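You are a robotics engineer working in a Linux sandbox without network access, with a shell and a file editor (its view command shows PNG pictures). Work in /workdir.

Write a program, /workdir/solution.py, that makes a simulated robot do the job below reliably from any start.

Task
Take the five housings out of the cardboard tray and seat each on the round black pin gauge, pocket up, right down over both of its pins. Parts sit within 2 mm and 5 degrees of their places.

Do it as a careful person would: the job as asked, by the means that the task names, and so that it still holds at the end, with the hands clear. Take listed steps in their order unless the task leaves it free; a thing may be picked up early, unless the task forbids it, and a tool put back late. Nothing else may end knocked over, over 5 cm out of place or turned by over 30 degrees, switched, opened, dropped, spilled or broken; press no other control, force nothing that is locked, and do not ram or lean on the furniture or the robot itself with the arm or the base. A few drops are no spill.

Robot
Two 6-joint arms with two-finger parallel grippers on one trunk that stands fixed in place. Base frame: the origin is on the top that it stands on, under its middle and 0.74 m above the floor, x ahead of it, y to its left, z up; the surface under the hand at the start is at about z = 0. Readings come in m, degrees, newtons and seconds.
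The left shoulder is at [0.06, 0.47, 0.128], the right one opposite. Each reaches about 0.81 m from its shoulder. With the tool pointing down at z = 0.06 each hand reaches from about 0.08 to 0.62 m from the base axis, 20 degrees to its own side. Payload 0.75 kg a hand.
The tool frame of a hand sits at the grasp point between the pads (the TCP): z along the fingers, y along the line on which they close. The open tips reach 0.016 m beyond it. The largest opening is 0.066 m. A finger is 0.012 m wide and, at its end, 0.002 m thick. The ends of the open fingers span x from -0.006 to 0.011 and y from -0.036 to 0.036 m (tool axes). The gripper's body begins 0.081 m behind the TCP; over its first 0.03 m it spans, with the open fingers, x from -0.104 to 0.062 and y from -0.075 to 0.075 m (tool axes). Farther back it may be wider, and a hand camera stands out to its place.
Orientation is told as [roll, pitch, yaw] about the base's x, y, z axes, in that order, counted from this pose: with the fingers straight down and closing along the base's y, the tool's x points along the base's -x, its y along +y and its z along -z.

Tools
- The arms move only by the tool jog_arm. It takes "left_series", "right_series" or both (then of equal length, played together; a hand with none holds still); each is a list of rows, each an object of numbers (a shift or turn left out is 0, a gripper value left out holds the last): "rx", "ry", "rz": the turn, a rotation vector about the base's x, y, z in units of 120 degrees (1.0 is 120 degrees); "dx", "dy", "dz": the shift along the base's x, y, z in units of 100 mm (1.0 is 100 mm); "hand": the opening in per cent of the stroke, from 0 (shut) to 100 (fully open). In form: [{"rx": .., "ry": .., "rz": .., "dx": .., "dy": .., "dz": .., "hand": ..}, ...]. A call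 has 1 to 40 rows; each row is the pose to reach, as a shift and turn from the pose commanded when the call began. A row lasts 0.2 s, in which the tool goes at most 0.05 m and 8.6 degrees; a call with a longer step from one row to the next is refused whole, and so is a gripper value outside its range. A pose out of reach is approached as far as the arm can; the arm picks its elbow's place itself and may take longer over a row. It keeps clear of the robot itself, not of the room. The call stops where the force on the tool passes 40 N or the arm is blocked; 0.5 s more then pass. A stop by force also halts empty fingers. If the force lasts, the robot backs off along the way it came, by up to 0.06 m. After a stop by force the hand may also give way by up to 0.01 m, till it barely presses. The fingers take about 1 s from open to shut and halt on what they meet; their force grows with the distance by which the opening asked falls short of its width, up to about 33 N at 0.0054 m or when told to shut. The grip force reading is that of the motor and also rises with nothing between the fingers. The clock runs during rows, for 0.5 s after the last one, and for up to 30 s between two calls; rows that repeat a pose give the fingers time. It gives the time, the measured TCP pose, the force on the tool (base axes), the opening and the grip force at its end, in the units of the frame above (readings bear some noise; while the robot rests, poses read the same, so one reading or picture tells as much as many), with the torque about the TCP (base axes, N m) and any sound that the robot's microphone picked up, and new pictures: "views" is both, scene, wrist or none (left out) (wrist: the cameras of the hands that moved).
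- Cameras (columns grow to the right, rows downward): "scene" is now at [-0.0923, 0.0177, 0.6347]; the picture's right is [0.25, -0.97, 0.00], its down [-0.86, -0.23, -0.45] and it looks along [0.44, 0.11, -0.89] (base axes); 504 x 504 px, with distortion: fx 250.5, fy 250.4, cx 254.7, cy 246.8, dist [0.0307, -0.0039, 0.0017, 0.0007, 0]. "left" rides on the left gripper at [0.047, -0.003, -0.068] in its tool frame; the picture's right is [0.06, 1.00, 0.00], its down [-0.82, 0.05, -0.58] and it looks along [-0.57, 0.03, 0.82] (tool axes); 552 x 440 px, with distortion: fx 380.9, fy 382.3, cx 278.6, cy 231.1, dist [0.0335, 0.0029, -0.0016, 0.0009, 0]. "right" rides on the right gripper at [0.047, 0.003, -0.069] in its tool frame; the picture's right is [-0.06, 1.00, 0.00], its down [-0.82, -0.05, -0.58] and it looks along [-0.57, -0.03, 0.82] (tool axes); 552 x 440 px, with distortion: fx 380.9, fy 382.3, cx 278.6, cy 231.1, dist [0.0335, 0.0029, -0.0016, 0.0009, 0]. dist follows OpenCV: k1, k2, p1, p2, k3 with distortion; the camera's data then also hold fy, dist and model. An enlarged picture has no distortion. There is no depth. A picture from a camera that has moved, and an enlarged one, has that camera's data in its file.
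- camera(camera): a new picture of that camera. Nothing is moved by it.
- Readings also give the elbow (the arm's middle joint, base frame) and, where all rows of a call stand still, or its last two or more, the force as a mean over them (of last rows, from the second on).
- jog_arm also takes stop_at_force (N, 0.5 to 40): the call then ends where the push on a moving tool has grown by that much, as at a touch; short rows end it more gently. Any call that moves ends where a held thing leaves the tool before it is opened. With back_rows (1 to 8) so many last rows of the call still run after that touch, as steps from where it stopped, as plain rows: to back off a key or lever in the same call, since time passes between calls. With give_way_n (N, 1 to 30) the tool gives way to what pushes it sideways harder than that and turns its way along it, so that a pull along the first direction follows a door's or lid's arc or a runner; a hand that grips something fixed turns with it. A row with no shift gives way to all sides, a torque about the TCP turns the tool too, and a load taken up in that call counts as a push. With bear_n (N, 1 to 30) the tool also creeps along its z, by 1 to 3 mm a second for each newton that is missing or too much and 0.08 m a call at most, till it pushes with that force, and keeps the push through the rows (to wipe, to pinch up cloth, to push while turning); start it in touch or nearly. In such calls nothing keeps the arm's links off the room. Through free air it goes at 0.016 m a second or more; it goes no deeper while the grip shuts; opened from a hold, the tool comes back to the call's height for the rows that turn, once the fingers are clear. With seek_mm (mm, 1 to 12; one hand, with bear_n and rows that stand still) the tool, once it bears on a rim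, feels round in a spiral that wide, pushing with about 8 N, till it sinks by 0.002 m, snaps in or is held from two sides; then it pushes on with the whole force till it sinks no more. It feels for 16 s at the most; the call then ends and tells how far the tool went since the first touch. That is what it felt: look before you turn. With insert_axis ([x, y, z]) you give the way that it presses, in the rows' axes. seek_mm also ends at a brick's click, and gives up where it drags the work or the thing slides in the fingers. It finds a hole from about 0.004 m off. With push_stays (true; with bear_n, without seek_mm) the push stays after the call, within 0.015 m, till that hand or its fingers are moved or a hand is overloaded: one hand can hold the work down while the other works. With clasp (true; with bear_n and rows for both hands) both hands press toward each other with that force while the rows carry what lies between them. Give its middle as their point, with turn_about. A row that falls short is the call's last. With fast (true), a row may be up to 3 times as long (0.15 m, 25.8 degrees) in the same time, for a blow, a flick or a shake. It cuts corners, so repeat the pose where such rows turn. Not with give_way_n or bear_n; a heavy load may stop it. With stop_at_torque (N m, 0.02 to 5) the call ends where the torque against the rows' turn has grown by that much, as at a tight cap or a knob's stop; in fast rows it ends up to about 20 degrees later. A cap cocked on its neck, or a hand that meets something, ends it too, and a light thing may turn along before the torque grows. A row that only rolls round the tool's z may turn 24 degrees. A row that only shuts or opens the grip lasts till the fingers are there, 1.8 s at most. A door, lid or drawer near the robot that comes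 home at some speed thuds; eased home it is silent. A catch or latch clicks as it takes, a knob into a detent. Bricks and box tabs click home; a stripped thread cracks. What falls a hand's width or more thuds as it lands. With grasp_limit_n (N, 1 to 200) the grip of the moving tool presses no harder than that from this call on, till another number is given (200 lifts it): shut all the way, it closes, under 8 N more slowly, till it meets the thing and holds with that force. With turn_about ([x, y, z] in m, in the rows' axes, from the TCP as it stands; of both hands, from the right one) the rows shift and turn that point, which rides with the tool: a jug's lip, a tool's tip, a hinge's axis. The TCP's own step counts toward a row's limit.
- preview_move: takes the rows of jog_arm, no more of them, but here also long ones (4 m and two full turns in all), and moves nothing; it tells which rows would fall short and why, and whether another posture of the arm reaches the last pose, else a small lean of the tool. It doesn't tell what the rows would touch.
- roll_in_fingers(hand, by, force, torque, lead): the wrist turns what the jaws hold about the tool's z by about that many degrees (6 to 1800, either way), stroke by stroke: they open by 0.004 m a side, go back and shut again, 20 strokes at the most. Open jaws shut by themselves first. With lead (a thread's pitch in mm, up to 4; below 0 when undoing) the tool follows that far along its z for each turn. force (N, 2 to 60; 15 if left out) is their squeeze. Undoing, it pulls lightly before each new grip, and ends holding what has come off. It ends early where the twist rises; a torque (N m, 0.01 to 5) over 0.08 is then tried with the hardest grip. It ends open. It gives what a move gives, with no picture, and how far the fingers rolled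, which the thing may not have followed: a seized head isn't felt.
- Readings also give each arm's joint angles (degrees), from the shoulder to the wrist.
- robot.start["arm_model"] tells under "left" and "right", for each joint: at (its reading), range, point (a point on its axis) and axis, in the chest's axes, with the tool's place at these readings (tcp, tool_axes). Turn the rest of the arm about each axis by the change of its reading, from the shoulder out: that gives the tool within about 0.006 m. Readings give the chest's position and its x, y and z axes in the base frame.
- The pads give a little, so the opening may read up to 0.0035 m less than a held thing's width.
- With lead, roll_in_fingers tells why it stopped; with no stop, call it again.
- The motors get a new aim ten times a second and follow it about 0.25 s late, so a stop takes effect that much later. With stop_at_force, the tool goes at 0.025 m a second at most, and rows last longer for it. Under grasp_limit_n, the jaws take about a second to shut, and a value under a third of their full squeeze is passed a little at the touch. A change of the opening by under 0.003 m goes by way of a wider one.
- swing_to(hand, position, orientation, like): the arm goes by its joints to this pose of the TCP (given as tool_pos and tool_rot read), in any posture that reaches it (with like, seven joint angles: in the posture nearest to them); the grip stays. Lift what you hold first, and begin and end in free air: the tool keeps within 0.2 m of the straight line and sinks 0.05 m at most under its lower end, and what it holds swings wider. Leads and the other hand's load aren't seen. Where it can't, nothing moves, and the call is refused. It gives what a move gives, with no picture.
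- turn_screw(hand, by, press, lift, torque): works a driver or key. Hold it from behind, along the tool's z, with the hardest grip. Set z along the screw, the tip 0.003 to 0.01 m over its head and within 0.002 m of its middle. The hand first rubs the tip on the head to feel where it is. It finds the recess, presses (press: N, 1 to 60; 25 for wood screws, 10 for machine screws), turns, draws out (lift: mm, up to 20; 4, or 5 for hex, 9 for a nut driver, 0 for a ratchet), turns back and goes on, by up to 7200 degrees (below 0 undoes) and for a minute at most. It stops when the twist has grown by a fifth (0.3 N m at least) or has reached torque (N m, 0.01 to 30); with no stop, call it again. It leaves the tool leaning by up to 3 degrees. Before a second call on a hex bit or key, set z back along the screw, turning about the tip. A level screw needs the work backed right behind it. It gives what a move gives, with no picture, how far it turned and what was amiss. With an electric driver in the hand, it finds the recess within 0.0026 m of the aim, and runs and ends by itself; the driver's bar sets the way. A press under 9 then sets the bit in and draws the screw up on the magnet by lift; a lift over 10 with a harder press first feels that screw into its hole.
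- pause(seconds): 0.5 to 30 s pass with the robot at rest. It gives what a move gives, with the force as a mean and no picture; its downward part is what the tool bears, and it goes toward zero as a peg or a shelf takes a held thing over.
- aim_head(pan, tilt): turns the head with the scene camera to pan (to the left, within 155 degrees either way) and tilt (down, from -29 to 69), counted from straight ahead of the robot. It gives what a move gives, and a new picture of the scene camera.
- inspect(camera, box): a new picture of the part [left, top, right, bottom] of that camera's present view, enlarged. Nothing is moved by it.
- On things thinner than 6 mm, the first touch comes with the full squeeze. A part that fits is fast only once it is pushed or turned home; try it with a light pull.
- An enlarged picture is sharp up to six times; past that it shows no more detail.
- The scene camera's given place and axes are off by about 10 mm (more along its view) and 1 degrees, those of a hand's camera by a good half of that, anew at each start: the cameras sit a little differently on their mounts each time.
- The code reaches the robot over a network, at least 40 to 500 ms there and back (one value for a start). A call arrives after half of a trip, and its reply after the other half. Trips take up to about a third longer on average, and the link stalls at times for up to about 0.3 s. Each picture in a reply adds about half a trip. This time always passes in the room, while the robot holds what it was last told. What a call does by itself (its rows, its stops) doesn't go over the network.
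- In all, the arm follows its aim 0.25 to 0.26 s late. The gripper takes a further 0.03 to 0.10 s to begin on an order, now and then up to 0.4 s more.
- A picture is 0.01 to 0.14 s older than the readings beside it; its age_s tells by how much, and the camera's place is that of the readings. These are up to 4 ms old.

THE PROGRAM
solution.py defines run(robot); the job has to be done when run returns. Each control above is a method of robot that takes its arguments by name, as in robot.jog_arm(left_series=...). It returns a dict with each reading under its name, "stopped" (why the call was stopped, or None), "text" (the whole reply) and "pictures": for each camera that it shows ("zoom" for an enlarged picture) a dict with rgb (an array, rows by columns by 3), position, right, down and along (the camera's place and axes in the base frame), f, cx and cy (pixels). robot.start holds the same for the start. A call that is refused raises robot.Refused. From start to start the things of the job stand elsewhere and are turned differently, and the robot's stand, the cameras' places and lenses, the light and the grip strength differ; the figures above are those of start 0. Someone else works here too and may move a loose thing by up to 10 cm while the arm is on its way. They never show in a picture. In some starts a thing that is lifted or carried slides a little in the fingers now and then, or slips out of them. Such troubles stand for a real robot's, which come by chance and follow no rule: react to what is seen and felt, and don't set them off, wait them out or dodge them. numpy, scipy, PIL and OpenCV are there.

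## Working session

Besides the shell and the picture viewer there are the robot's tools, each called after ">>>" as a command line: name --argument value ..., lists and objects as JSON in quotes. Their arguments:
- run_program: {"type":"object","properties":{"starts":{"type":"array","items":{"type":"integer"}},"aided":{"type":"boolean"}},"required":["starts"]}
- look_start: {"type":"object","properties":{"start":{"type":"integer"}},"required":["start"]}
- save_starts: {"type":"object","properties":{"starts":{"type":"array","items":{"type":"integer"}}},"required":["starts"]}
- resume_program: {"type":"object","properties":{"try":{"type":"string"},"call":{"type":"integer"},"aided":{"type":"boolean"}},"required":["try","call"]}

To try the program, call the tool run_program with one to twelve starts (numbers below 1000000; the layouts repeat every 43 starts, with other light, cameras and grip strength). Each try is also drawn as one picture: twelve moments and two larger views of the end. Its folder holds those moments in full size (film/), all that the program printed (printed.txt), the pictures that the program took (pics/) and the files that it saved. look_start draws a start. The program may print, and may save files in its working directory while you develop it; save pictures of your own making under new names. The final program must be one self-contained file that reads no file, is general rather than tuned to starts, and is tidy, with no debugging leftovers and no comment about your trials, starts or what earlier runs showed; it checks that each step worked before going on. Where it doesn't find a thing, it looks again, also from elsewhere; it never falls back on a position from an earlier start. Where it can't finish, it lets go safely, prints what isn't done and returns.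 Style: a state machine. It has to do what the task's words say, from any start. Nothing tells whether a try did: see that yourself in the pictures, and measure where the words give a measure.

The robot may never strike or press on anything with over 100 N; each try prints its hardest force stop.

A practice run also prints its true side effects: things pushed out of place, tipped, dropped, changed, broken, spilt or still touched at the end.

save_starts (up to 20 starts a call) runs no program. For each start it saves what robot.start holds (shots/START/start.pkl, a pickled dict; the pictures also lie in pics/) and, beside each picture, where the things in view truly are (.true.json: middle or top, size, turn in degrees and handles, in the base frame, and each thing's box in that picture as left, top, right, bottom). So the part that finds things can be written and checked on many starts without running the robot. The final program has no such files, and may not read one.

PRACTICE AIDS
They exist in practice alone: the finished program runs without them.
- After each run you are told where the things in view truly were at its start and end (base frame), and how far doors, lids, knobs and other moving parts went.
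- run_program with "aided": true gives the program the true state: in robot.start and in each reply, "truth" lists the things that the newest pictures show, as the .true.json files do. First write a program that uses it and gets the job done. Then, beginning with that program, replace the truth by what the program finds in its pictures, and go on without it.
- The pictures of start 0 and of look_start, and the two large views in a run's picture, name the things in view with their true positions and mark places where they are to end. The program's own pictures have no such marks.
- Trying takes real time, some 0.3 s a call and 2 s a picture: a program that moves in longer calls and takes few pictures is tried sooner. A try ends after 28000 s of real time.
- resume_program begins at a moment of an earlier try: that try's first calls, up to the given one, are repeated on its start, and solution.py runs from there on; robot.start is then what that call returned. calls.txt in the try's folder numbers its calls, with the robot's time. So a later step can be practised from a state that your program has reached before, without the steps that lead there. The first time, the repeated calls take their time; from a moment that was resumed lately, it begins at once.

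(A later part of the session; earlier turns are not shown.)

>>> run_program --starts '[327,1017,1039,1073,1000,1075,1057,1016,1030,1065,1021,1001]'

```text
start 327: the program ran to its end; ended at 598 s after 324 calls; force stops 0; side effects: none; picture: runs/040_start327/film.png
truly, at the start (base frame, m): deburred housing middle [0.147, 0.241, 0.012], turned 154.0 degrees; deburred housing middle [0.251, 0.24, 0.012], turned -82.0 degrees; deburred housing middle [0.175, 0.137, 0.012], turned 83.0 degrees; deburred housing middle [0.223, 0.057, 0.012], turned -164.0 degrees; deburred housing middle [0.222, -0.012, 0.012], turned -165.0 degrees; tagged cardboard tray middle [0.212, 0.13, 0.026], turned 13.0 degrees; gauging leaflet middle [0.622, -0.172, 0.133], turned -92.0 degrees
truly, at the end (base frame, m): deburred housing middle [0.349, -0.178, 0.027], turned -108.0 degrees; deburred housing middle [0.39, -0.235, 0.027], turned -180.0 degrees; deburred housing middle [0.282, -0.2, 0.027], turned -36.0 degrees; deburred housing middle [0.349, -0.292, 0.027], turned 108.0 degrees; deburred housing middle [0.282, -0.27, 0.027], turned 36.0 degrees; tagged cardboard tray middle [0.213, 0.129, 0.026], turned 13.0 degrees; gauging leaflet middle [0.622, -0.172, 0.133], turned -92.0 degrees
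All housings are seated.

start 1017: the program ran to its end; ended at 848 s after 380 calls; force stops 0; side effects: none; picture: runs/040_start1017/film.png
truly, at the start (base frame, m): deburred housing middle [0.325, 0.396, 0.012], turned 73.0 degrees; deburred housing middle [0.356, 0.276, 0.012], turned -115.0 degrees; deburred housing middle [0.266, 0.265, 0.012], turned 56.0 degrees; deburred housing middle [0.39, 0.172, 0.012], turned 23.0 degrees; deburred housing middle [0.073, 0.071, 0.009], turned -87.0 degrees; gauging leaflet middle [0.587, -0.187, 0.133], turned -83.0 degrees; tagged cardboard tray middle [0.324, 0.209, 0.026], turned 0.0 degrees
truly, at the end (base frame, m): deburred housing middle [0.299, -0.128, 0.027], turned -108.0 degrees; deburred housing middle [0.34, -0.185, 0.027], turned 180.0 degrees; deburred housing middle [0.232, -0.15, 0.027], turned -36.0 degrees; deburred housing middle [0.299, -0.242, 0.027], turned 108.0 degrees; deburred housing middle [0.232, -0.22, 0.027], turned 36.0 degrees; tagged cardboard tray middle [0.324, 0.209, 0.026], turned 0.0 degrees; gauging leaflet middle [0.587, -0.187, 0.133], turned -83.0 degrees
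All housings are seated.

start 1039: the program ran to its end; ended at 648 s after 347 calls; force stops 0; side effects: none; picture: runs/040_start1039/film.png
truly, at the start (base frame, m): deburred housing middle [0.229, 0.352, 0.012], turned 6.0 degrees; deburred housing middle [0.35, 0.225, 0.012], turned 71.0 degrees; deburred housing middle [0.249, 0.175, 0.012], turned 71.0 degrees; deburred housing middle [0.312, 0.084, 0.012], turned 131.0 degrees; deburred housing middle [0.287, -0.008, 0.012], turned 88.0 degrees; gauging leaflet middle [0.54, -0.079, 0.133], turned -84.0 degrees; tagged cardboard tray middle [0.285, 0.16, 0.026], turned 1.0 degrees
truly, at the end (base frame, m): deburred housing middle [0.248, -0.178, 0.027], turned -108.0 degrees; deburred housing middle [0.29, -0.235, 0.027], turned -180.0 degrees; deburred housing middle [0.182, -0.2, 0.027], turned -36.0 degrees; deburred housing middle [0.249, -0.292, 0.027], turned 108.0 degrees; deburred housing middle [0.182, -0.27, 0.027], turned 36.0 degrees; tagged cardboard tray middle [0.285, 0.16, 0.026], turned 1.0 degrees
All housings are seated.

start 1073: the program ran to its end; ended at 660 s after 370 calls; force stops 0; side effects: none; picture: runs/040_start1073/film.png
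truly, at the start (base frame, m): deburred housing middle [0.24, 0.274, 0.012], turned -25.0 degrees; deburred housing middle [0.304, 0.17, 0.012], turned -19.0 degrees; deburred housing middle [0.195, 0.105, 0.012], turned -163.0 degrees; deburred housing middle [0.382, 0.054, 0.009], turned 44.0 degrees; deburred housing middle [0.206, -0.046, 0.012], turned -131.0 degrees; gauging leaflet middle [0.549, -0.106, 0.133], turned -90.0 degrees; tagged cardboard tray middle [0.25, 0.125, 0.026], turned -5.0 degrees
truly, at the end (base frame, m): deburred housing middle [0.248, -0.178, 0.027], turned -108.0 degrees; deburred housing middle [0.29, -0.235, 0.027], turned -180.0 degrees; deburred housing middle [0.182, -0.2, 0.027], turned -36.0 degrees; deburred housing middle [0.249, -0.292, 0.027], turned 108.0 degrees; deburred housing middle [0.182, -0.27, 0.027], turned 36.0 degrees; tagged cardboard tray middle [0.25, 0.125, 0.026], turned -5.0 degrees; gauging leaflet middle [0.549, -0.106, 0.133], turned -90.0 degrees
All housings are seated.

start 1000: the program ran to its end; ended at 791 s after 372 calls; force stops 0; side effects: none; picture: runs/040_start1000/film.png
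truly, at the start (base frame, m): deburred housing middle [0.264, 0.333, 0.012], turned -19.0 degrees; deburred housing middle [0.319, 0.254, 0.012], turned -114.0 degrees; deburred housing middle [0.221, 0.153, 0.012], turned 59.0 degrees; deburred housing middle [0.329, 0.036, 0.012], turned -180.0 degrees; deburred housing middle [0.228, 0.011, 0.012], turned -49.0 degrees; gauging leaflet middle [0.553, -0.046, 0.133], turned -77.0 degrees; tagged cardboard tray middle [0.288, 0.186, 0.026], turned 1.0 degrees
truly, at the end (base frame, m): deburred housing middle [0.299, -0.128, 0.027], turned -108.0 degrees; deburred housing middle [0.34, -0.185, 0.027], turned 180.0 degrees; deburred housing middle [0.232, -0.15, 0.027], turned -36.0 degrees; deburred housing middle [0.299, -0.242, 0.027], turned 108.0 degrees; deburred housing middle [0.232, -0.22, 0.027], turned 36.0 degrees; tagged cardboard tray middle [0.288, 0.186, 0.026], turned 1.0 degrees
All housings are seated.

start 1075: the program ran to its end; ended at 661 s after 375 calls; force stops 0; side effects: none; picture: runs/040_start1075/film.png
truly, at the start (base frame, m): deburred housing middle [0.327, 0.459, 0.012], turned -140.0 degrees; deburred housing middle [0.373, 0.341, 0.012], turned -130.0 degrees; deburred housing middle [0.295, 0.308, 0.012], turned 55.0 degrees; deburred housing middle [0.342, 0.166, 0.012], turned -20.0 degrees; deburred housing middle [0.217, 0.128, 0.012], turned -60.0 degrees; tagged cardboard tray middle [0.325, 0.284, 0.026], turned -15.0 degrees; gauging leaflet middle [0.636, 0.054, 0.133], turned -91.0 degrees
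truly, at the end (base frame, m): deburred housing middle [0.349, -0.078, 0.027], turned -108.0 degrees; deburred housing middle [0.39, -0.135, 0.027], turned 180.0 degrees; deburred housing middle [0.282, -0.1, 0.027], turned -36.0 degrees; deburred housing middle [0.349, -0.192, 0.027], turned 108.0 degrees; deburred housing middle [0.281, -0.17, 0.027], turned 36.0 degrees; tagged cardboard tray middle [0.325, 0.284, 0.026], turned -15.0 degrees; sensor board middle [0.278, -0.778, 0.006], turned 50.0 degrees
carry: the left arm stopped: stopped in row 11 (left hand): the held thing left the tool; the commanded pose is now the measured one
All housings are seated.

start 1057: the program ran to its end; ended at 622 s after 358 calls; force stops 0; side effects: none; picture: runs/040_start1057/film.png
truly, at the start (base frame, m): deburred housing middle [0.328, 0.306, 0.012], turned -19.0 degrees; deburred housing middle [0.383, 0.227, 0.012], turned -114.0 degrees; deburred housing middle [0.289, 0.133, 0.012], turned 101.0 degrees; deburred housing middle [0.381, 0.083, 0.012], turned 131.0 degrees; deburred housing middle [0.362, -0.013, 0.012], turned -113.0 degrees; tagged cardboard tray middle [0.353, 0.159, 0.026], turned 1.0 degrees; gauging leaflet middle [0.647, -0.165, 0.133], turned -93.0 degrees
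truly, at the end (base frame, m): deburred housing middle [0.349, -0.178, 0.027], turned -108.0 degrees; deburred housing middle [0.39, -0.235, 0.027], turned 180.0 degrees; deburred housing middle [0.281, -0.2, 0.027], turned -36.0 degrees; deburred housing middle [0.349, -0.292, 0.027], turned 108.0 degrees; deburred housing middle [0.282, -0.27, 0.027], turned 36.0 degrees; tagged cardboard tray middle [0.353, 0.159, 0.026], turned 1.0 degrees
All housings are seated.

start 1016: the program ran to its end; ended at 620 s after 358 calls; force stops 0; side effects: none; picture: runs/040_start1016/film.png
truly, at the start (base frame, m): deburred housing middle [0.396, 0.314, 0.012], turned -137.0 degrees; deburred housing middle [0.475, 0.181, 0.012], turned 8.0 degrees; deburred housing middle [0.354, 0.122, 0.012], turned -121.0 degrees; deburred housing middle [0.461, 0.069, 0.012], turned 132.0 degrees; deburred housing middle [0.405, -0.031, 0.012], turned 112.0 degrees; tagged cardboard tray middle [0.431, 0.144, 0.026], turned 2.0 degrees; gauging leaflet middle [0.665, -0.116, 0.133], turned -91.0 degrees
truly, at the end (base frame, m): deburred housing middle [0.349, -0.178, 0.027], turned -108.0 degrees; deburred housing middle [0.39, -0.235, 0.027], turned -180.0 degrees; deburred housing middle [0.282, -0.2, 0.027], turned -36.0 degrees; deburred housing middle [0.349, -0.292, 0.027], turned 108.0 degrees; deburred housing middle [0.282, -0.27, 0.027], turned 36.0 degrees; tagged cardboard tray middle [0.431, 0.144, 0.026], turned 2.0 degrees
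take: the housing is no longer where it was
All housings are seated.

start 1030: the program ran to its end; ended at 730 s after 406 calls; force stops 0; side effects: none; picture: runs/040_start1030/film.png
truly, at the start (base frame, m): deburred housing middle [0.24, 0.274, 0.012], turned -25.0 degrees; deburred housing middle [0.304, 0.17, 0.012], turned -19.0 degrees; deburred housing middle [0.195, 0.105, 0.012], turned -163.0 degrees; deburred housing middle [0.382, 0.054, 0.009], turned 44.0 degrees; deburred housing middle [0.206, -0.046, 0.012], turned -131.0 degrees; tagged cardboard tray middle [0.25, 0.125, 0.026], turned -5.0 degrees; gauging leaflet middle [0.549, -0.106, 0.133], turned -90.0 degrees
truly, at the end (base frame, m): deburred housing middle [0.249, -0.178, 0.027], turned -108.0 degrees; deburred housing middle [0.29, -0.235, 0.027], turned 180.0 degrees; deburred housing middle [0.182, -0.199, 0.027], turned -36.0 degrees; deburred housing middle [0.249, -0.292, 0.027], turned 108.0 degrees; deburred housing middle [0.182, -0.27, 0.027], turned 36.0 degrees; tagged cardboard tray middle [0.25, 0.125, 0.026], turned -5.0 degrees; gauging leaflet middle [0.549, -0.106, 0.133], turned -90.0 degrees
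set_down: the left arm stopped: stopped in row 13 (left hand): the held thing left the tool; the commanded pose is now the measured one
carry: the right arm stopped: stopped in row 10 (right hand): the held thing left the tool; the commanded pose is now the measured one
All housings are seated.

start 1065: the program ran to its end; ended at 963 s after 436 calls; force stops 0; side effects: none; picture: runs/040_start1065/film.png
truly, at the start (base frame, m): deburred housing middle [0.285, 0.311, 0.012], turned -84.0 degrees; deburred housing middle [0.41, 0.273, 0.012], turned -67.0 degrees; deburred housing middle [0.303, 0.227, 0.012], turned 76.0 degrees; deburred housing middle [0.374, 0.142, 0.012], turned 136.0 degrees; deburred housing middle [0.328, 0.065, 0.012], turned 16.0 degrees; tagged cardboard tray middle [0.34, 0.215, 0.026], turned 6.0 degrees; gauging leaflet middle [0.59, -0.115, 0.133], turned -89.0 degrees
truly, at the end (base frame, m): deburred housing middle [0.349, -0.128, 0.027], turned -108.0 degrees; deburred housing middle [0.39, -0.185, 0.027], turned 180.0 degrees; deburred housing middle [0.282, -0.15, 0.027], turned -36.0 degrees; deburred housing middle [0.349, -0.242, 0.027], turned 108.0 degrees; deburred housing middle [0.282, -0.22, 0.027], turned 36.0 degrees; tagged cardboard tray middle [0.34, 0.215, 0.026], turned 6.0 degrees; sensor board middle [0.278, -0.828, 0.006], turned 50.0 degrees
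carry: the left arm stopped: stopped in row 14 (left hand): the held thing left the tool; the commanded pose is now the measured one
take: the housing is no longer where it was
carry: the right arm stopped: stopped in row 9 (right hand): the held thing left the tool; the commanded pose is now the measured one
All housings are seated.

start 1021: the program ran to its end; ended at 584 s after 335 calls; force stops 0; side effects: none; picture: runs/040_start1021/film.png
truly, at the start (base frame, m): deburred housing middle [0.304, 0.317, 0.012], turned -165.0 degrees; deburred housing middle [0.357, 0.239, 0.012], turned -109.0 degrees; deburred housing middle [0.271, 0.185, 0.012], turned 157.0 degrees; deburred housing middle [0.367, 0.095, 0.012], turned 136.0 degrees; deburred housing middle [0.322, 0.018, 0.012], turned 16.0 degrees; tagged cardboard tray middle [0.332, 0.169, 0.026], turned 6.0 degrees; gauging leaflet middle [0.631, -0.155, 0.133], turned -95.0 degrees
truly, at the end (base frame, m): deburred housing middle [0.349, -0.178, 0.027], turned -108.0 degrees; deburred housing middle [0.39, -0.235, 0.027], turned -179.0 degrees; deburred housing middle [0.282, -0.2, 0.027], turned -36.0 degrees; deburred housing middle [0.349, -0.292, 0.027], turned 108.0 degrees; deburred housing middle [0.281, -0.27, 0.027], turned 36.0 degrees; tagged cardboard tray middle [0.332, 0.169, 0.026], turned 6.0 degrees; gauging leaflet middle [0.631, -0.155, 0.133], turned -95.0 degrees
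All housings are seated.

start 1001: the program ran to its end; ended at 578 s after 339 calls; force stops 0; side effects: none; picture: runs/040_start1001/film.png
truly, at the start (base frame, m): deburred housing middle [0.291, 0.319, 0.012], turned -70.0 degrees; deburred housing middle [0.392, 0.242, 0.012], turned -49.0 degrees; deburred housing middle [0.144, 0.163, 0.009], turned 33.0 degrees; deburred housing middle [0.374, 0.1, 0.012], turned 10.0 degrees; deburred housing middle [0.314, -0.004, 0.012], turned 10.0 degrees; tagged cardboard tray middle [0.34, 0.145, 0.026], turned 0.0 degrees; gauging leaflet middle [0.586, -0.209, 0.133], turned -94.0 degrees
truly, at the end (base frame, m): deburred housing middle [0.349, -0.178, 0.027], turned -108.0 degrees; deburred housing middle [0.39, -0.235, 0.027], turned -180.0 degrees; deburred housing middle [0.282, -0.2, 0.027], turned -36.0 degrees; deburred housing middle [0.349, -0.292, 0.027], turned 108.0 degrees; deburred housing middle [0.282, -0.27, 0.027], turned 36.0 degrees; tagged cardboard tray middle [0.34, 0.145, 0.026], turned 0.0 degrees; gauging leaflet middle [0.586, -0.209, 0.133], turned -94.0 degrees
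All housings are seated.
```

View /workdir/runs/040_start327/film.png

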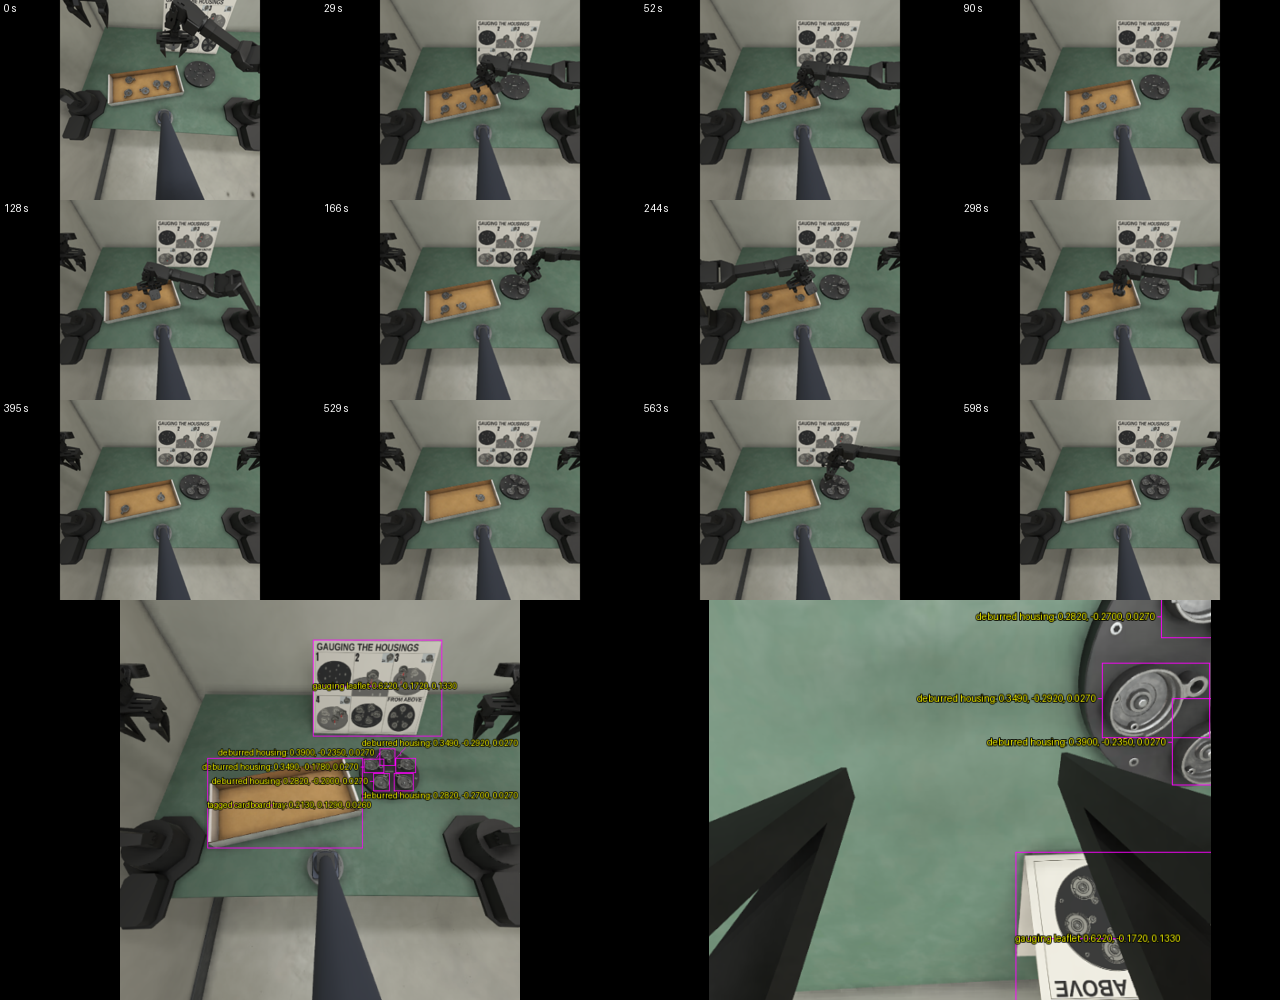

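>>> run_program --starts '[337,338,339,340,341,342,343,344,345,346,347,348]'

```text
start 337: the program ran to its end; ended at 1109 s after 583 calls; force stops 0; side effects: none; picture: runs/041_start337/film.png
truly, at the start (base frame, m): deburred housing middle [0.242, 0.301, 0.012], turned -148.0 degrees; deburred housing middle [0.326, 0.171, 0.012], turned -168.0 degrees; deburred housing middle [0.184, 0.083, 0.012], turned -147.0 degrees; deburred housing middle [0.31, -0.013, 0.012], turned -46.0 degrees; deburred housing middle [0.179, -0.039, 0.012], turned 30.0 degrees; gauging leaflet middle [0.538, -0.083, 0.133], turned -90.0 degrees; tagged cardboard tray middle [0.262, 0.117, 0.026], turned -10.0 degrees
truly, at the end (base frame, m): deburred housing middle [0.248, -0.178, 0.027], turned -108.0 degrees; deburred housing middle [0.29, -0.235, 0.027], turned 180.0 degrees; deburred housing middle [0.182, -0.199, 0.027], turned -36.0 degrees; deburred housing middle [0.249, -0.292, 0.027], turned 108.0 degrees; deburred housing middle [0.182, -0.27, 0.027], turned 36.0 degrees; tagged cardboard tray middle [0.262, 0.116, 0.026], turned -10.0 degrees; gauging leaflet middle [0.538, -0.083, 0.133], turned -90.0 degrees
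carry: the right arm stopped: stopped in row 14 (right hand): the held thing left the tool; the commanded pose is now the measured one
take: the housing is no longer where it was
approach: the housing is not where it was
take: the housing is no longer where it was
carry: the left arm stopped: stopped in row 14 (left hand): the held thing left the tool; the commanded pose is now the measured one
All housings are seated.

start 338: the program ran to its end; ended at 758 s after 418 calls; force stops 0; side effects: none; picture: runs/041_start338/film.png
truly, at the start (base frame, m): deburred housing middle [0.396, 0.357, 0.012], turned 90.0 degrees; deburred housing middle [0.422, 0.261, 0.012], turned -114.0 degrees; deburred housing middle [0.334, 0.231, 0.012], turned 90.0 degrees; deburred housing middle [0.456, 0.158, 0.012], turned -62.0 degrees; deburred housing middle [0.368, 0.044, 0.012], turned 11.0 degrees; tagged cardboard tray middle [0.391, 0.193, 0.026], turned 1.0 degrees; gauging leaflet middle [0.637, -0.184, 0.133], turned -92.0 degrees
truly, at the end (base frame, m): deburred housing middle [0.349, -0.128, 0.027], turned -108.0 degrees; deburred housing middle [0.39, -0.185, 0.027], turned 180.0 degrees; deburred housing middle [0.282, -0.149, 0.027], turned -36.0 degrees; deburred housing middle [0.349, -0.242, 0.027], turned 108.0 degrees; deburred housing middle [0.282, -0.22, 0.027], turned 36.0 degrees; tagged cardboard tray middle [0.391, 0.193, 0.026], turned 1.0 degrees; gauging leaflet middle [0.637, -0.184, 0.133], turned -92.0 degrees
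take: the housing is no longer where it was
carry: the right arm stopped: stopped in row 19 (right hand): the held thing left the tool; the commanded pose is now the measured one
carry: the right arm stopped: stopped in row 10 (right hand): the held thing left the tool; the commanded pose is now the measured one
All housings are seated.

start 339: the program ran to its end; ended at 850 s after 455 calls; force stops 0; side effects: none; picture: runs/041_start339/film.png
truly, at the start (base frame, m): deburred housing middle [0.15, 0.279, 0.012], turned -39.0 degrees; deburred housing middle [0.247, 0.164, 0.012], turned -94.0 degrees; deburred housing middle [0.187, 0.057, 0.012], turned 102.0 degrees; deburred housing middle [0.285, 0.061, 0.012], turned 142.0 degrees; deburred housing middle [0.206, -0.041, 0.012], turned -70.0 degrees; gauging leaflet middle [0.529, -0.168, 0.133], turned -92.0 degrees; tagged cardboard tray middle [0.243, 0.13, 0.026], turned 12.0 degrees
truly, at the end (base frame, m): deburred housing middle [0.249, -0.178, 0.027], turned -108.0 degrees; deburred housing middle [0.29, -0.235, 0.027], turned -179.0 degrees; deburred housing middle [0.249, -0.292, 0.027], turned 108.0 degrees; deburred housing middle [0.182, -0.2, 0.027], turned -36.0 degrees; deburred housing middle [0.182, -0.27, 0.027], turned 36.0 degrees; gauging leaflet middle [0.529, -0.168, 0.133], turned -92.0 degrees; tagged cardboard tray middle [0.243, 0.13, 0.026], turned 12.0 degrees
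carry: the right arm stopped: stopped in row 17 (right hand): the held thing left the tool; the commanded pose is now the measured one
All housings are seated.

start 340: the program ran to its end; ended at 683 s after 381 calls; force stops 0; side effects: none; picture: runs/041_start340/film.png
truly, at the start (base frame, m): deburred housing middle [0.224, 0.27, 0.012], turned -91.0 degrees; deburred housing middle [0.329, 0.198, 0.012], turned -104.0 degrees; deburred housing middle [0.246, 0.139, 0.012], turned -109.0 degrees; deburred housing middle [0.368, 0.103, 0.012], turned 87.0 degrees; deburred housing middle [0.308, -0.054, 0.012], turned 177.0 degrees; tagged cardboard tray middle [0.311, 0.125, 0.026], turned 11.0 degrees; gauging leaflet middle [0.609, -0.139, 0.133], turned -79.0 degrees
truly, at the end (base frame, m): deburred housing middle [0.349, -0.178, 0.027], turned -108.0 degrees; deburred housing middle [0.39, -0.235, 0.027], turned -180.0 degrees; deburred housing middle [0.282, -0.2, 0.027], turned -36.0 degrees; deburred housing middle [0.348, -0.292, 0.027], turned 108.0 degrees; deburred housing middle [0.282, -0.27, 0.027], turned 36.0 degrees; tagged cardboard tray middle [0.311, 0.125, 0.026], turned 11.0 degrees; gauging leaflet middle [0.609, -0.139, 0.133], turned -79.0 degrees
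All housings are seated.

start 341: the program ran to its end; ended at 636 s after 368 calls; force stops 0; side effects: none; picture: runs/041_start341/film.png
truly, at the start (base frame, m): deburred housing middle [0.331, 0.412, 0.012], turned 14.0 degrees; deburred housing middle [0.428, 0.313, 0.012], turned 10.0 degrees; deburred housing middle [0.307, 0.303, 0.012], turned 169.0 degrees; deburred housing middle [0.425, 0.191, 0.012], turned -92.0 degrees; deburred housing middle [0.35, 0.065, 0.012], turned 91.0 degrees; tagged cardboard tray middle [0.362, 0.22, 0.026], turned -8.0 degrees; gauging leaflet middle [0.611, -0.06, 0.133], turned -90.0 degrees
truly, at the end (base frame, m): deburred housing middle [0.299, -0.128, 0.027], turned -108.0 degrees; deburred housing middle [0.34, -0.185, 0.027], turned 180.0 degrees; deburred housing middle [0.231, -0.15, 0.027], turned -36.0 degrees; deburred housing middle [0.299, -0.242, 0.027], turned 108.0 degrees; deburred housing middle [0.232, -0.22, 0.027], turned 36.0 degrees; tagged cardboard tray middle [0.362, 0.22, 0.026], turned -8.0 degrees
All housings are seated.

start 342: the program ran to its end; ended at 730 s after 409 calls; force stops 0; side effects: none; picture: runs/041_start342/film.png
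truly, at the start (base frame, m): deburred housing middle [0.24, 0.274, 0.012], turned -25.0 degrees; deburred housing middle [0.304, 0.17, 0.012], turned -19.0 degrees; deburred housing middle [0.195, 0.105, 0.012], turned -163.0 degrees; deburred housing middle [0.382, 0.054, 0.009], turned 44.0 degrees; deburred housing middle [0.206, -0.046, 0.012], turned -131.0 degrees; gauging leaflet middle [0.549, -0.105, 0.133], turned -90.0 degrees; tagged cardboard tray middle [0.25, 0.125, 0.026], turned -5.0 degrees
truly, at the end (base frame, m): deburred housing middle [0.249, -0.178, 0.027], turned -108.0 degrees; deburred housing middle [0.29, -0.235, 0.027], turned 180.0 degrees; deburred housing middle [0.182, -0.199, 0.027], turned -36.0 degrees; deburred housing middle [0.249, -0.292, 0.027], turned 108.0 degrees; deburred housing middle [0.182, -0.27, 0.027], turned 36.0 degrees; tagged cardboard tray middle [0.25, 0.124, 0.026], turned -5.0 degrees; gauging leaflet middle [0.549, -0.105, 0.133], turned -90.0 degrees
take: the housing is no longer where it was
All housings are seated.

start 343: the program ran to its end; ended at 853 s after 447 calls; force stops 0; side effects: none; picture: runs/041_start343/film.png
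truly, at the start (base frame, m): deburred housing middle [0.338, 0.308, 0.012], turned -4.0 degrees; deburred housing middle [0.386, 0.21, 0.012], turned -75.0 degrees; deburred housing middle [0.299, 0.079, 0.012], turned 160.0 degrees; deburred housing middle [0.394, 0.058, 0.012], turned -80.0 degrees; deburred housing middle [0.289, -0.036, 0.012], turned -53.0 degrees; tagged cardboard tray middle [0.336, 0.123, 0.026], turned 4.0 degrees; gauging leaflet middle [0.646, -0.163, 0.133], turned -95.0 degrees
truly, at the end (base frame, m): deburred housing middle [0.348, -0.178, 0.027], turned -108.0 degrees; deburred housing middle [0.39, -0.235, 0.027], turned 180.0 degrees; deburred housing middle [0.282, -0.2, 0.027], turned -36.0 degrees; deburred housing middle [0.349, -0.292, 0.027], turned 108.0 degrees; deburred housing middle [0.282, -0.27, 0.027], turned 36.0 degrees; tagged cardboard tray middle [0.336, 0.123, 0.026], turned 4.0 degrees
carry: the right arm stopped: stopped in row 9 (right hand): the held thing left the tool; the commanded pose is now the measured one
carry: the left arm stopped: stopped in row 10 (left hand): the held thing left the tool; the commanded pose is now the measured one
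carry: the left arm stopped: stopped in row 10 (left hand): the held thing left the tool; the commanded pose is now the measured one
All housings are seated.

start 344: the program ran to its end; ended at 740 s after 422 calls; force stops 0; side effects: none; picture: runs/041_start344/film.png
truly, at the start (base frame, m): deburred housing middle [0.327, 0.46, 0.012], turned -140.0 degrees; deburred housing middle [0.373, 0.341, 0.012], turned -130.0 degrees; deburred housing middle [0.295, 0.308, 0.012], turned 55.0 degrees; deburred housing middle [0.342, 0.166, 0.012], turned -20.0 degrees; deburred housing middle [0.217, 0.128, 0.012], turned -60.0 degrees; tagged cardboard tray middle [0.325, 0.284, 0.026], turned -15.0 degrees
truly, at the end (base frame, m): deburred housing middle [0.349, -0.078, 0.027], turned -108.0 degrees; deburred housing middle [0.389, -0.135, 0.027], turned 180.0 degrees; deburred housing middle [0.282, -0.1, 0.027], turned -36.0 degrees; deburred housing middle [0.349, -0.192, 0.027], turned 108.0 degrees; deburred housing middle [0.281, -0.17, 0.027], turned 36.0 degrees; tagged cardboard tray middle [0.325, 0.284, 0.026], turned -15.0 degrees; sensor board middle [0.278, -0.778, 0.006], turned 50.0 degrees
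carry: the right arm stopped: stopped in row 11 (right hand): the held thing left the tool; the commanded pose is now the measured one
carry: the left arm stopped: stopped in row 12 (left hand): the held thing left the tool; the commanded pose is now the measured one
All housings are seated.

start 345: the program ran to its end; ended at 626 s after 354 calls; force stops 0; side effects: none; picture: runs/041_start345/film.png
truly, at the start (base frame, m): deburred housing middle [0.316, -0.333, 0.012], turned -135.0 degrees; deburred housing middle [0.229, -0.251, 0.012], turned 76.0 degrees; deburred housing middle [0.284, -0.186, 0.012], turned -99.0 degrees; deburred housing middle [0.205, -0.108, 0.012], turned -39.0 degrees; deburred housing middle [0.206, 0.002, 0.012], turned -103.0 degrees; tagged cardboard tray middle [0.246, -0.178, 0.026], turned -169.0 degrees
truly, at the end (base frame, m): deburred housing middle [0.219, 0.2, 0.027], turned 144.0 degrees; deburred housing middle [0.152, 0.178, 0.027], turned 72.0 degrees; deburred housing middle [0.219, 0.27, 0.027], turned -144.0 degrees; deburred housing middle [0.11, 0.235, 0.027], turned 0.0 degrees; deburred housing middle [0.152, 0.292, 0.027], turned -72.0 degrees; tagged cardboard tray middle [0.247, -0.178, 0.026], turned -169.0 degrees
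take: the housing is no longer where it was
All housings are seated.

start 346: the program ran to its end; ended at 645 s after 358 calls; force stops 0; side effects: none; picture: runs/041_start346/film.png
truly, at the start (base frame, m): deburred housing middle [0.232, 0.361, 0.012], turned -157.0 degrees; deburred housing middle [0.335, 0.29, 0.012], turned 175.0 degrees; deburred housing middle [0.226, 0.268, 0.012], turned -94.0 degrees; deburred housing middle [0.319, 0.152, 0.012], turned -115.0 degrees; deburred housing middle [0.194, 0.158, 0.012], turned 103.0 degrees; tagged cardboard tray middle [0.276, 0.244, 0.026], turned -11.0 degrees; sensor board middle [0.228, -0.778, 0.006], turned 50.0 degrees
truly, at the end (base frame, m): deburred housing middle [0.299, -0.078, 0.027], turned -108.0 degrees; deburred housing middle [0.34, -0.135, 0.027], turned 180.0 degrees; deburred housing middle [0.232, -0.1, 0.027], turned -36.0 degrees; deburred housing middle [0.231, -0.17, 0.027], turned 36.0 degrees; deburred housing middle [0.299, -0.192, 0.027], turned 108.0 degrees; tagged cardboard tray middle [0.276, 0.244, 0.026], turned -11.0 degrees; sensor board middle [0.228, -0.778, 0.006], turned 50.0 degrees
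All housings are seated.

start 347: the program ran to its end; ended at 706 s after 406 calls; force stops 0; side effects: none; picture: runs/041_start347/film.png
truly, at the start (base frame, m): deburred housing middle [0.165, 0.239, 0.012], turned 105.0 degrees; deburred housing middle [0.251, 0.188, 0.012], turned -114.0 degrees; deburred housing middle [0.185, 0.134, 0.012], turned 71.0 degrees; deburred housing middle [0.27, 0.061, 0.012], turned 87.0 degrees; deburred housing middle [0.243, -0.062, 0.012], turned -8.0 degrees; tagged cardboard tray middle [0.221, 0.12, 0.026], turned 1.0 degrees; gauging leaflet middle [0.637, 0.012, 0.133], turned -96.0 degrees
truly, at the end (base frame, m): deburred housing middle [0.349, -0.178, 0.027], turned -108.0 degrees; deburred housing middle [0.39, -0.235, 0.027], turned 180.0 degrees; deburred housing middle [0.282, -0.2, 0.027], turned -37.0 degrees; deburred housing middle [0.349, -0.292, 0.027], turned 108.0 degrees; deburred housing middle [0.282, -0.27, 0.027], turned 36.0 degrees; tagged cardboard tray middle [0.221, 0.12, 0.026], turned 1.0 degrees
carry: the fingers hold no housing
carry: the left arm stopped: stopped in row 12 (left hand): the held thing left the tool; the commanded pose is now the measured one
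All housings are seated.

start 348: the program ran to its end; ended at 694 s after 369 calls; force stops 0; side effects: none; picture: runs/041_start348/film.png
truly, at the start (base frame, m): deburred housing middle [0.251, 0.286, 0.012], turned -97.0 degrees; deburred housing middle [0.366, 0.239, 0.012], turned -122.0 degrees; deburred housing middle [0.272, 0.197, 0.012], turned -160.0 degrees; deburred housing middle [0.351, 0.127, 0.012], turned -155.0 degrees; deburred housing middle [0.343, 0.005, 0.012], turned -134.0 degrees; tagged cardboard tray middle [0.312, 0.177, 0.026], turned 8.0 degrees; gauging leaflet middle [0.578, 0.027, 0.133], turned -91.0 degrees
truly, at the end (base frame, m): deburred housing middle [0.299, -0.128, 0.027], turned -108.0 degrees; deburred housing middle [0.34, -0.185, 0.027], turned 180.0 degrees; deburred housing middle [0.232, -0.15, 0.027], turned -36.0 degrees; deburred housing middle [0.299, -0.242, 0.027], turned 108.0 degrees; deburred housing middle [0.232, -0.22, 0.027], turned 36.0 degrees; tagged cardboard tray middle [0.312, 0.177, 0.026], turned 8.0 degrees
All housings are seated.
```

>>> run_program --starts '[349,350,351,352,353,354,355,356,357,358,359,360]'

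```text
start 349: the program ran to its end; ended at 704 s after 391 calls; force stops 0; side effects: none; picture: runs/042_start349/film.png
truly, at the start (base frame, m): deburred housing middle [0.116, 0.278, 0.012], turned 105.0 degrees; deburred housing middle [0.274, 0.207, 0.012], turned -68.0 degrees; deburred housing middle [0.214, 0.075, 0.012], turned -79.0 degrees; deburred housing middle [0.286, 0.068, 0.012], turned 100.0 degrees; deburred housing middle [0.194, -0.031, 0.012], turned 75.0 degrees; gauging leaflet middle [0.538, -0.09, 0.133], turned -84.0 degrees; tagged cardboard tray middle [0.215, 0.128, 0.026], turned 12.0 degrees
truly, at the end (base frame, m): deburred housing middle [0.249, -0.178, 0.027], turned -108.0 degrees; deburred housing middle [0.29, -0.235, 0.027], turned -180.0 degrees; deburred housing middle [0.182, -0.199, 0.027], turned -36.0 degrees; deburred housing middle [0.249, -0.292, 0.027], turned 108.0 degrees; deburred housing middle [0.181, -0.271, 0.027], turned 36.0 degrees; tagged cardboard tray middle [0.215, 0.128, 0.026], turned 12.0 degrees; gauging leaflet middle [0.538, -0.09, 0.133], turned -84.0 degrees
carry: the right arm stopped: stopped in row 12 (right hand): the held thing left the tool; the commanded pose is now the measured one
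All housings are seated.

start 350: the program ran to its end; ended at 761 s after 377 calls; force stops 0; side effects: none; picture: runs/042_start350/film.png
truly, at the start (base frame, m): deburred housing middle [0.366, 0.373, 0.012], turned 163.0 degrees; deburred housing middle [0.388, 0.235, 0.012], turned -22.0 degrees; deburred housing middle [0.159, 0.128, 0.009], turned -78.0 degrees; deburred housing middle [0.411, 0.135, 0.012], turned -28.0 degrees; deburred housing middle [0.338, 0.005, 0.012], turned 162.0 degrees; tagged cardboard tray middle [0.356, 0.192, 0.026], turned -2.0 degrees; gauging leaflet middle [0.62, -0.154, 0.133], turned -102.0 degrees
truly, at the end (base frame, m): deburred housing middle [0.39, -0.235, 0.027], turned -180.0 degrees; deburred housing middle [0.349, -0.178, 0.027], turned -108.0 degrees; deburred housing middle [0.349, -0.292, 0.027], turned 108.0 degrees; deburred housing middle [0.281, -0.199, 0.027], turned -36.0 degrees; deburred housing middle [0.281, -0.27, 0.027], turned 36.0 degrees; tagged cardboard tray middle [0.356, 0.192, 0.026], turned -2.0 degrees; gauging leaflet middle [0.62, -0.154, 0.133], turned -102.0 degrees
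take: the housing is no longer where it was
All housings are seated.

start 351: the program ran to its end; ended at 706 s after 349 calls; force stops 0; side effects: none; picture: runs/042_start351/film.png
truly, at the start (base frame, m): deburred housing middle [0.229, 0.352, 0.012], turned 6.0 degrees; deburred housing middle [0.35, 0.225, 0.012], turned 71.0 degrees; deburred housing middle [0.249, 0.175, 0.012], turned 71.0 degrees; deburred housing middle [0.312, 0.084, 0.012], turned 131.0 degrees; deburred housing middle [0.287, -0.008, 0.012], turned 88.0 degrees; gauging leaflet middle [0.54, -0.079, 0.133], turned -84.0 degrees; tagged cardboard tray middle [0.285, 0.16, 0.026], turned 1.0 degrees
truly, at the end (base frame, m): deburred housing middle [0.249, -0.178, 0.027], turned -108.0 degrees; deburred housing middle [0.29, -0.235, 0.027], turned 180.0 degrees; deburred housing middle [0.182, -0.199, 0.027], turned -36.0 degrees; deburred housing middle [0.249, -0.292, 0.027], turned 108.0 degrees; deburred housing middle [0.182, -0.27, 0.027], turned 36.0 degrees; tagged cardboard tray middle [0.285, 0.16, 0.026], turned 1.0 degrees
All housings are seated.

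start 352: the program ran to its end; ended at 848 s after 418 calls; force stops 0; side effects: none; picture: runs/042_start352/film.png
truly, at the start (base frame, m): deburred housing middle [0.276, 0.311, 0.012], turned -6.0 degrees; deburred housing middle [0.371, 0.302, 0.012], turned -80.0 degrees; deburred housing middle [0.329, 0.195, 0.012], turned -170.0 degrees; deburred housing middle [0.418, 0.113, 0.012], turned 165.0 degrees; deburred housing middle [0.361, -0.013, 0.012], turned 11.0 degrees; tagged cardboard tray middle [0.334, 0.174, 0.026], turned 14.0 degrees; gauging leaflet middle [0.66, -0.05, 0.133], turned -92.0 degrees
truly, at the end (base frame, m): deburred housing middle [0.349, -0.178, 0.027], turned -108.0 degrees; deburred housing middle [0.39, -0.235, 0.027], turned -180.0 degrees; deburred housing middle [0.282, -0.2, 0.027], turned -36.0 degrees; deburred housing middle [0.349, -0.292, 0.027], turned 108.0 degrees; deburred housing middle [0.282, -0.27, 0.027], turned 36.0 degrees; tagged cardboard tray middle [0.334, 0.174, 0.026], turned 14.0 degrees
carry: the left arm stopped: stopped in row 10 (left hand): the held thing left the tool; the commanded pose is now the measured one
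take: the housing is no longer where it was
carry: the right arm stopped: stopped in row 13 (right hand): the held thing left the tool; the commanded pose is now the measured one
All housings are seated.

start 353: the program ran to its end; ended at 652 s after 353 calls; force stops 0; side effects: none; picture: runs/042_start353/film.png
truly, at the start (base frame, m): deburred housing middle [0.164, 0.301, 0.012], turned -164.0 degrees; deburred housing middle [0.259, 0.28, 0.012], turned -114.0 degrees; deburred housing middle [0.189, 0.135, 0.012], turned 69.0 degrees; deburred housing middle [0.275, 0.055, 0.012], turned -98.0 degrees; deburred housing middle [0.167, -0.022, 0.012], turned 21.0 degrees; gauging leaflet middle [0.465, -0.121, 0.133], turned -90.0 degrees; tagged cardboard tray middle [0.224, 0.12, 0.026], turned -1.0 degrees
truly, at the end (base frame, m): deburred housing middle [0.149, -0.178, 0.027], turned -108.0 degrees; deburred housing middle [0.19, -0.235, 0.027], turned -180.0 degrees; deburred housing middle [0.081, -0.27, 0.027], turned 36.0 degrees; deburred housing middle [0.081, -0.199, 0.027], turned -36.0 degrees; deburred housing middle [0.148, -0.292, 0.027], turned 108.0 degrees; gauging leaflet middle [0.465, -0.121, 0.133], turned -90.0 degrees; tagged cardboard tray middle [0.225, 0.12, 0.026], turned -1.0 degrees
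take: the housing is no longer where it was
carry: the right arm stopped: stopped in row 12 (right hand): the held thing left the tool; the commanded pose is now the measured one
All housings are seated.

start 354: the program ran to its end; ended at 669 s after 376 calls; force stops 0; side effects: none; picture: runs/042_start354/film.png
truly, at the start (base frame, m): deburred housing middle [0.188, 0.251, 0.012], turned -10.0 degrees; deburred housing middle [0.318, 0.221, 0.012], turned 165.0 degrees; deburred housing middle [0.244, 0.144, 0.012], turned 84.0 degrees; deburred housing middle [0.327, 0.07, 0.012], turned 144.0 degrees; deburred housing middle [0.259, -0.039, 0.012], turned -3.0 degrees; tagged cardboard tray middle [0.282, 0.138, 0.026], turned 14.0 degrees; gauging leaflet middle [0.584, -0.06, 0.133], turned -83.0 degrees
truly, at the end (base frame, m): deburred housing middle [0.349, -0.178, 0.027], turned -108.0 degrees; deburred housing middle [0.39, -0.235, 0.027], turned 180.0 degrees; deburred housing middle [0.282, -0.2, 0.027], turned -36.0 degrees; deburred housing middle [0.349, -0.292, 0.027], turned 108.0 degrees; deburred housing middle [0.282, -0.27, 0.027], turned 36.0 degrees; tagged cardboard tray middle [0.282, 0.138, 0.026], turned 14.0 degrees
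All housings are seated.

start 355: the program ran to its end; ended at 675 s after 388 calls; force stops 0; side effects: none; picture: runs/042_start355/film.png
truly, at the start (base frame, m): deburred housing middle [0.264, 0.333, 0.012], turned -19.0 degrees; deburred housing middle [0.319, 0.254, 0.012], turned -114.0 degrees; deburred housing middle [0.221, 0.153, 0.012], turned 59.0 degrees; deburred housing middle [0.329, 0.036, 0.012], turned -180.0 degrees; deburred housing middle [0.228, 0.011, 0.012], turned -49.0 degrees; gauging leaflet middle [0.553, -0.046, 0.133], turned -77.0 degrees; tagged cardboard tray middle [0.288, 0.186, 0.026], turned 1.0 degrees
truly, at the end (base frame, m): deburred housing middle [0.299, -0.128, 0.027], turned -108.0 degrees; deburred housing middle [0.34, -0.185, 0.027], turned 179.0 degrees; deburred housing middle [0.232, -0.15, 0.027], turned -36.0 degrees; deburred housing middle [0.299, -0.242, 0.027], turned 108.0 degrees; deburred housing middle [0.232, -0.22, 0.027], turned 36.0 degrees; tagged cardboard tray middle [0.288, 0.186, 0.026], turned 1.0 degrees
carry: the left arm stopped: stopped in row 9 (left hand): the held thing left the tool; the commanded pose is now the measured one
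All housings are seated.

start 356: the program ran to its end; ended at 647 s after 361 calls; force stops 0; side effects: none; picture: runs/042_start356/film.png
truly, at the start (base frame, m): deburred housing middle [0.291, 0.319, 0.012], turned -70.0 degrees; deburred housing middle [0.392, 0.242, 0.012], turned -49.0 degrees; deburred housing middle [0.144, 0.163, 0.009], turned 33.0 degrees; deburred housing middle [0.374, 0.1, 0.012], turned 10.0 degrees; deburred housing middle [0.314, -0.004, 0.012], turned 10.0 degrees; tagged cardboard tray middle [0.34, 0.145, 0.026], turned 0.0 degrees; gauging leaflet middle [0.586, -0.209, 0.133], turned -94.0 degrees
truly, at the end (base frame, m): deburred housing middle [0.348, -0.178, 0.027], turned -108.0 degrees; deburred housing middle [0.39, -0.235, 0.027], turned 180.0 degrees; deburred housing middle [0.282, -0.2, 0.027], turned -36.0 degrees; deburred housing middle [0.349, -0.292, 0.027], turned 108.0 degrees; deburred housing middle [0.282, -0.27, 0.027], turned 36.0 degrees; tagged cardboard tray middle [0.34, 0.145, 0.026], turned 0.0 degrees; gauging leaflet middle [0.586, -0.209, 0.133], turned -94.0 degrees
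take: the housing is no longer where it was
All housings are seated.

start 357: the program ran to its end; ended at 2181 s after 789 calls; force stops 0; side effects: none; picture: runs/042_start357/film.png
truly, at the start (base frame, m): deburred housing middle [0.251, 0.293, 0.012], turned 116.0 degrees; deburred housing middle [0.334, 0.196, 0.012], turned -74.0 degrees; deburred housing middle [0.224, 0.075, 0.012], turned -112.0 degrees; deburred housing middle [0.354, 0.062, 0.012], turned -41.0 degrees; deburred housing middle [0.238, -0.032, 0.012], turned 96.0 degrees; gauging leaflet middle [0.559, -0.128, 0.133], turned -94.0 degrees; tagged cardboard tray middle [0.267, 0.139, 0.026], turned 10.0 degrees
truly, at the end (base frame, m): deburred housing middle [0.39, -0.235, 0.027], turned 180.0 degrees; deburred housing middle [0.282, -0.2, 0.027], turned -36.0 degrees; deburred housing middle [0.349, -0.292, 0.027], turned 108.0 degrees; deburred housing middle [0.282, -0.27, 0.027], turned 36.0 degrees; deburred housing middle [0.141, -0.206, 0.021], turned 88.0 degrees; gauging leaflet middle [0.559, -0.128, 0.133], turned -94.0 degrees; tagged cardboard tray middle [0.268, 0.138, 0.026], turned 10.0 degrees
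carry: the right arm stopped: stopped in row 12 (right hand): the held thing left the tool; the commanded pose is now the measured one
sweep: a housing is missing
carry: the left arm stopped: stopped in row 13 (left hand): the held thing left the tool; the commanded pose is now the measured one
sweep: a housing is missing
sweep: a housing is missing
sweep: a housing is missing
sweep: a housing is missing
Not done: 1 of the 5 housings not seated.

start 358: the program ran to its end; ended at 874 s after 414 calls; force stops 0; side effects: none; picture: runs/042_start358/film.png
truly, at the start (base frame, m): deburred housing middle [0.324, 0.371, 0.012], turned -102.0 degrees; deburred housing middle [0.411, 0.286, 0.012], turned -114.0 degrees; deburred housing middle [0.316, 0.206, 0.012], turned 1.0 degrees; deburred housing middle [0.408, 0.141, 0.012], turned 131.0 degrees; deburred housing middle [0.389, 0.038, 0.012], turned 127.0 degrees; tagged cardboard tray middle [0.381, 0.218, 0.026], turned 1.0 degrees; gauging leaflet middle [0.604, -0.027, 0.133], turned -91.0 degrees
truly, at the end (base frame, m): deburred housing middle [0.299, -0.128, 0.027], turned -108.0 degrees; deburred housing middle [0.34, -0.185, 0.027], turned -179.0 degrees; deburred housing middle [0.231, -0.15, 0.027], turned -36.0 degrees; deburred housing middle [0.298, -0.242, 0.027], turned 108.0 degrees; deburred housing middle [0.231, -0.22, 0.027], turned 36.0 degrees; tagged cardboard tray middle [0.381, 0.217, 0.026], turned 1.0 degrees
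carry: the left arm stopped: stopped in row 13 (left hand): the held thing left the tool; the commanded pose is now the measured one
All housings are seated.

start 359: the program ran to its end; ended at 697 s after 368 calls; force stops 0; side effects: none; picture: runs/042_start359/film.png
truly, at the start (base frame, m): deburred housing middle [0.252, 0.346, 0.012], turned 9.0 degrees; deburred housing middle [0.394, 0.239, 0.012], turned -40.0 degrees; deburred housing middle [0.288, 0.203, 0.012], turned 78.0 degrees; deburred housing middle [0.376, 0.106, 0.012], turned 103.0 degrees; deburred housing middle [0.286, 0.004, 0.012], turned -151.0 degrees; tagged cardboard tray middle [0.325, 0.194, 0.026], turned 8.0 degrees; gauging leaflet middle [0.599, -0.109, 0.133], turned -96.0 degrees
truly, at the end (base frame, m): deburred housing middle [0.348, -0.178, 0.027], turned -108.0 degrees; deburred housing middle [0.39, -0.235, 0.027], turned 180.0 degrees; deburred housing middle [0.282, -0.2, 0.027], turned -36.0 degrees; deburred housing middle [0.349, -0.292, 0.027], turned 108.0 degrees; deburred housing middle [0.282, -0.27, 0.027], turned 36.0 degrees; tagged cardboard tray middle [0.325, 0.194, 0.026], turned 8.0 degrees
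All housings are seated.

start 360: the program ran to its end; ended at 635 s after 367 calls; force stops 0; side effects: none; picture: runs/042_start360/film.png
truly, at the start (base frame, m): deburred housing middle [0.189, 0.258, 0.012], turned -5.0 degrees; deburred housing middle [0.296, 0.188, 0.012], turned -102.0 degrees; deburred housing middle [0.205, 0.138, 0.012], turned -102.0 degrees; deburred housing middle [0.352, 0.0, 0.012], turned -44.0 degrees; deburred housing middle [0.258, -0.055, 0.012], turned -63.0 degrees; tagged cardboard tray middle [0.281, 0.115, 0.026], turned 13.0 degrees; gauging leaflet middle [0.613, -0.059, 0.133], turned -93.0 degrees
truly, at the end (base frame, m): deburred housing middle [0.349, -0.178, 0.027], turned -108.0 degrees; deburred housing middle [0.39, -0.235, 0.027], turned 180.0 degrees; deburred housing middle [0.282, -0.2, 0.027], turned -36.0 degrees; deburred housing middle [0.282, -0.27, 0.027], turned 36.0 degrees; deburred housing middle [0.349, -0.292, 0.027], turned 108.0 degrees; tagged cardboard tray middle [0.281, 0.115, 0.026], turned 13.0 degrees
carry: the right arm stopped: stopped in row 11 (right hand): the held thing left the tool; the commanded pose is now the measured one
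All housings are seated.
```

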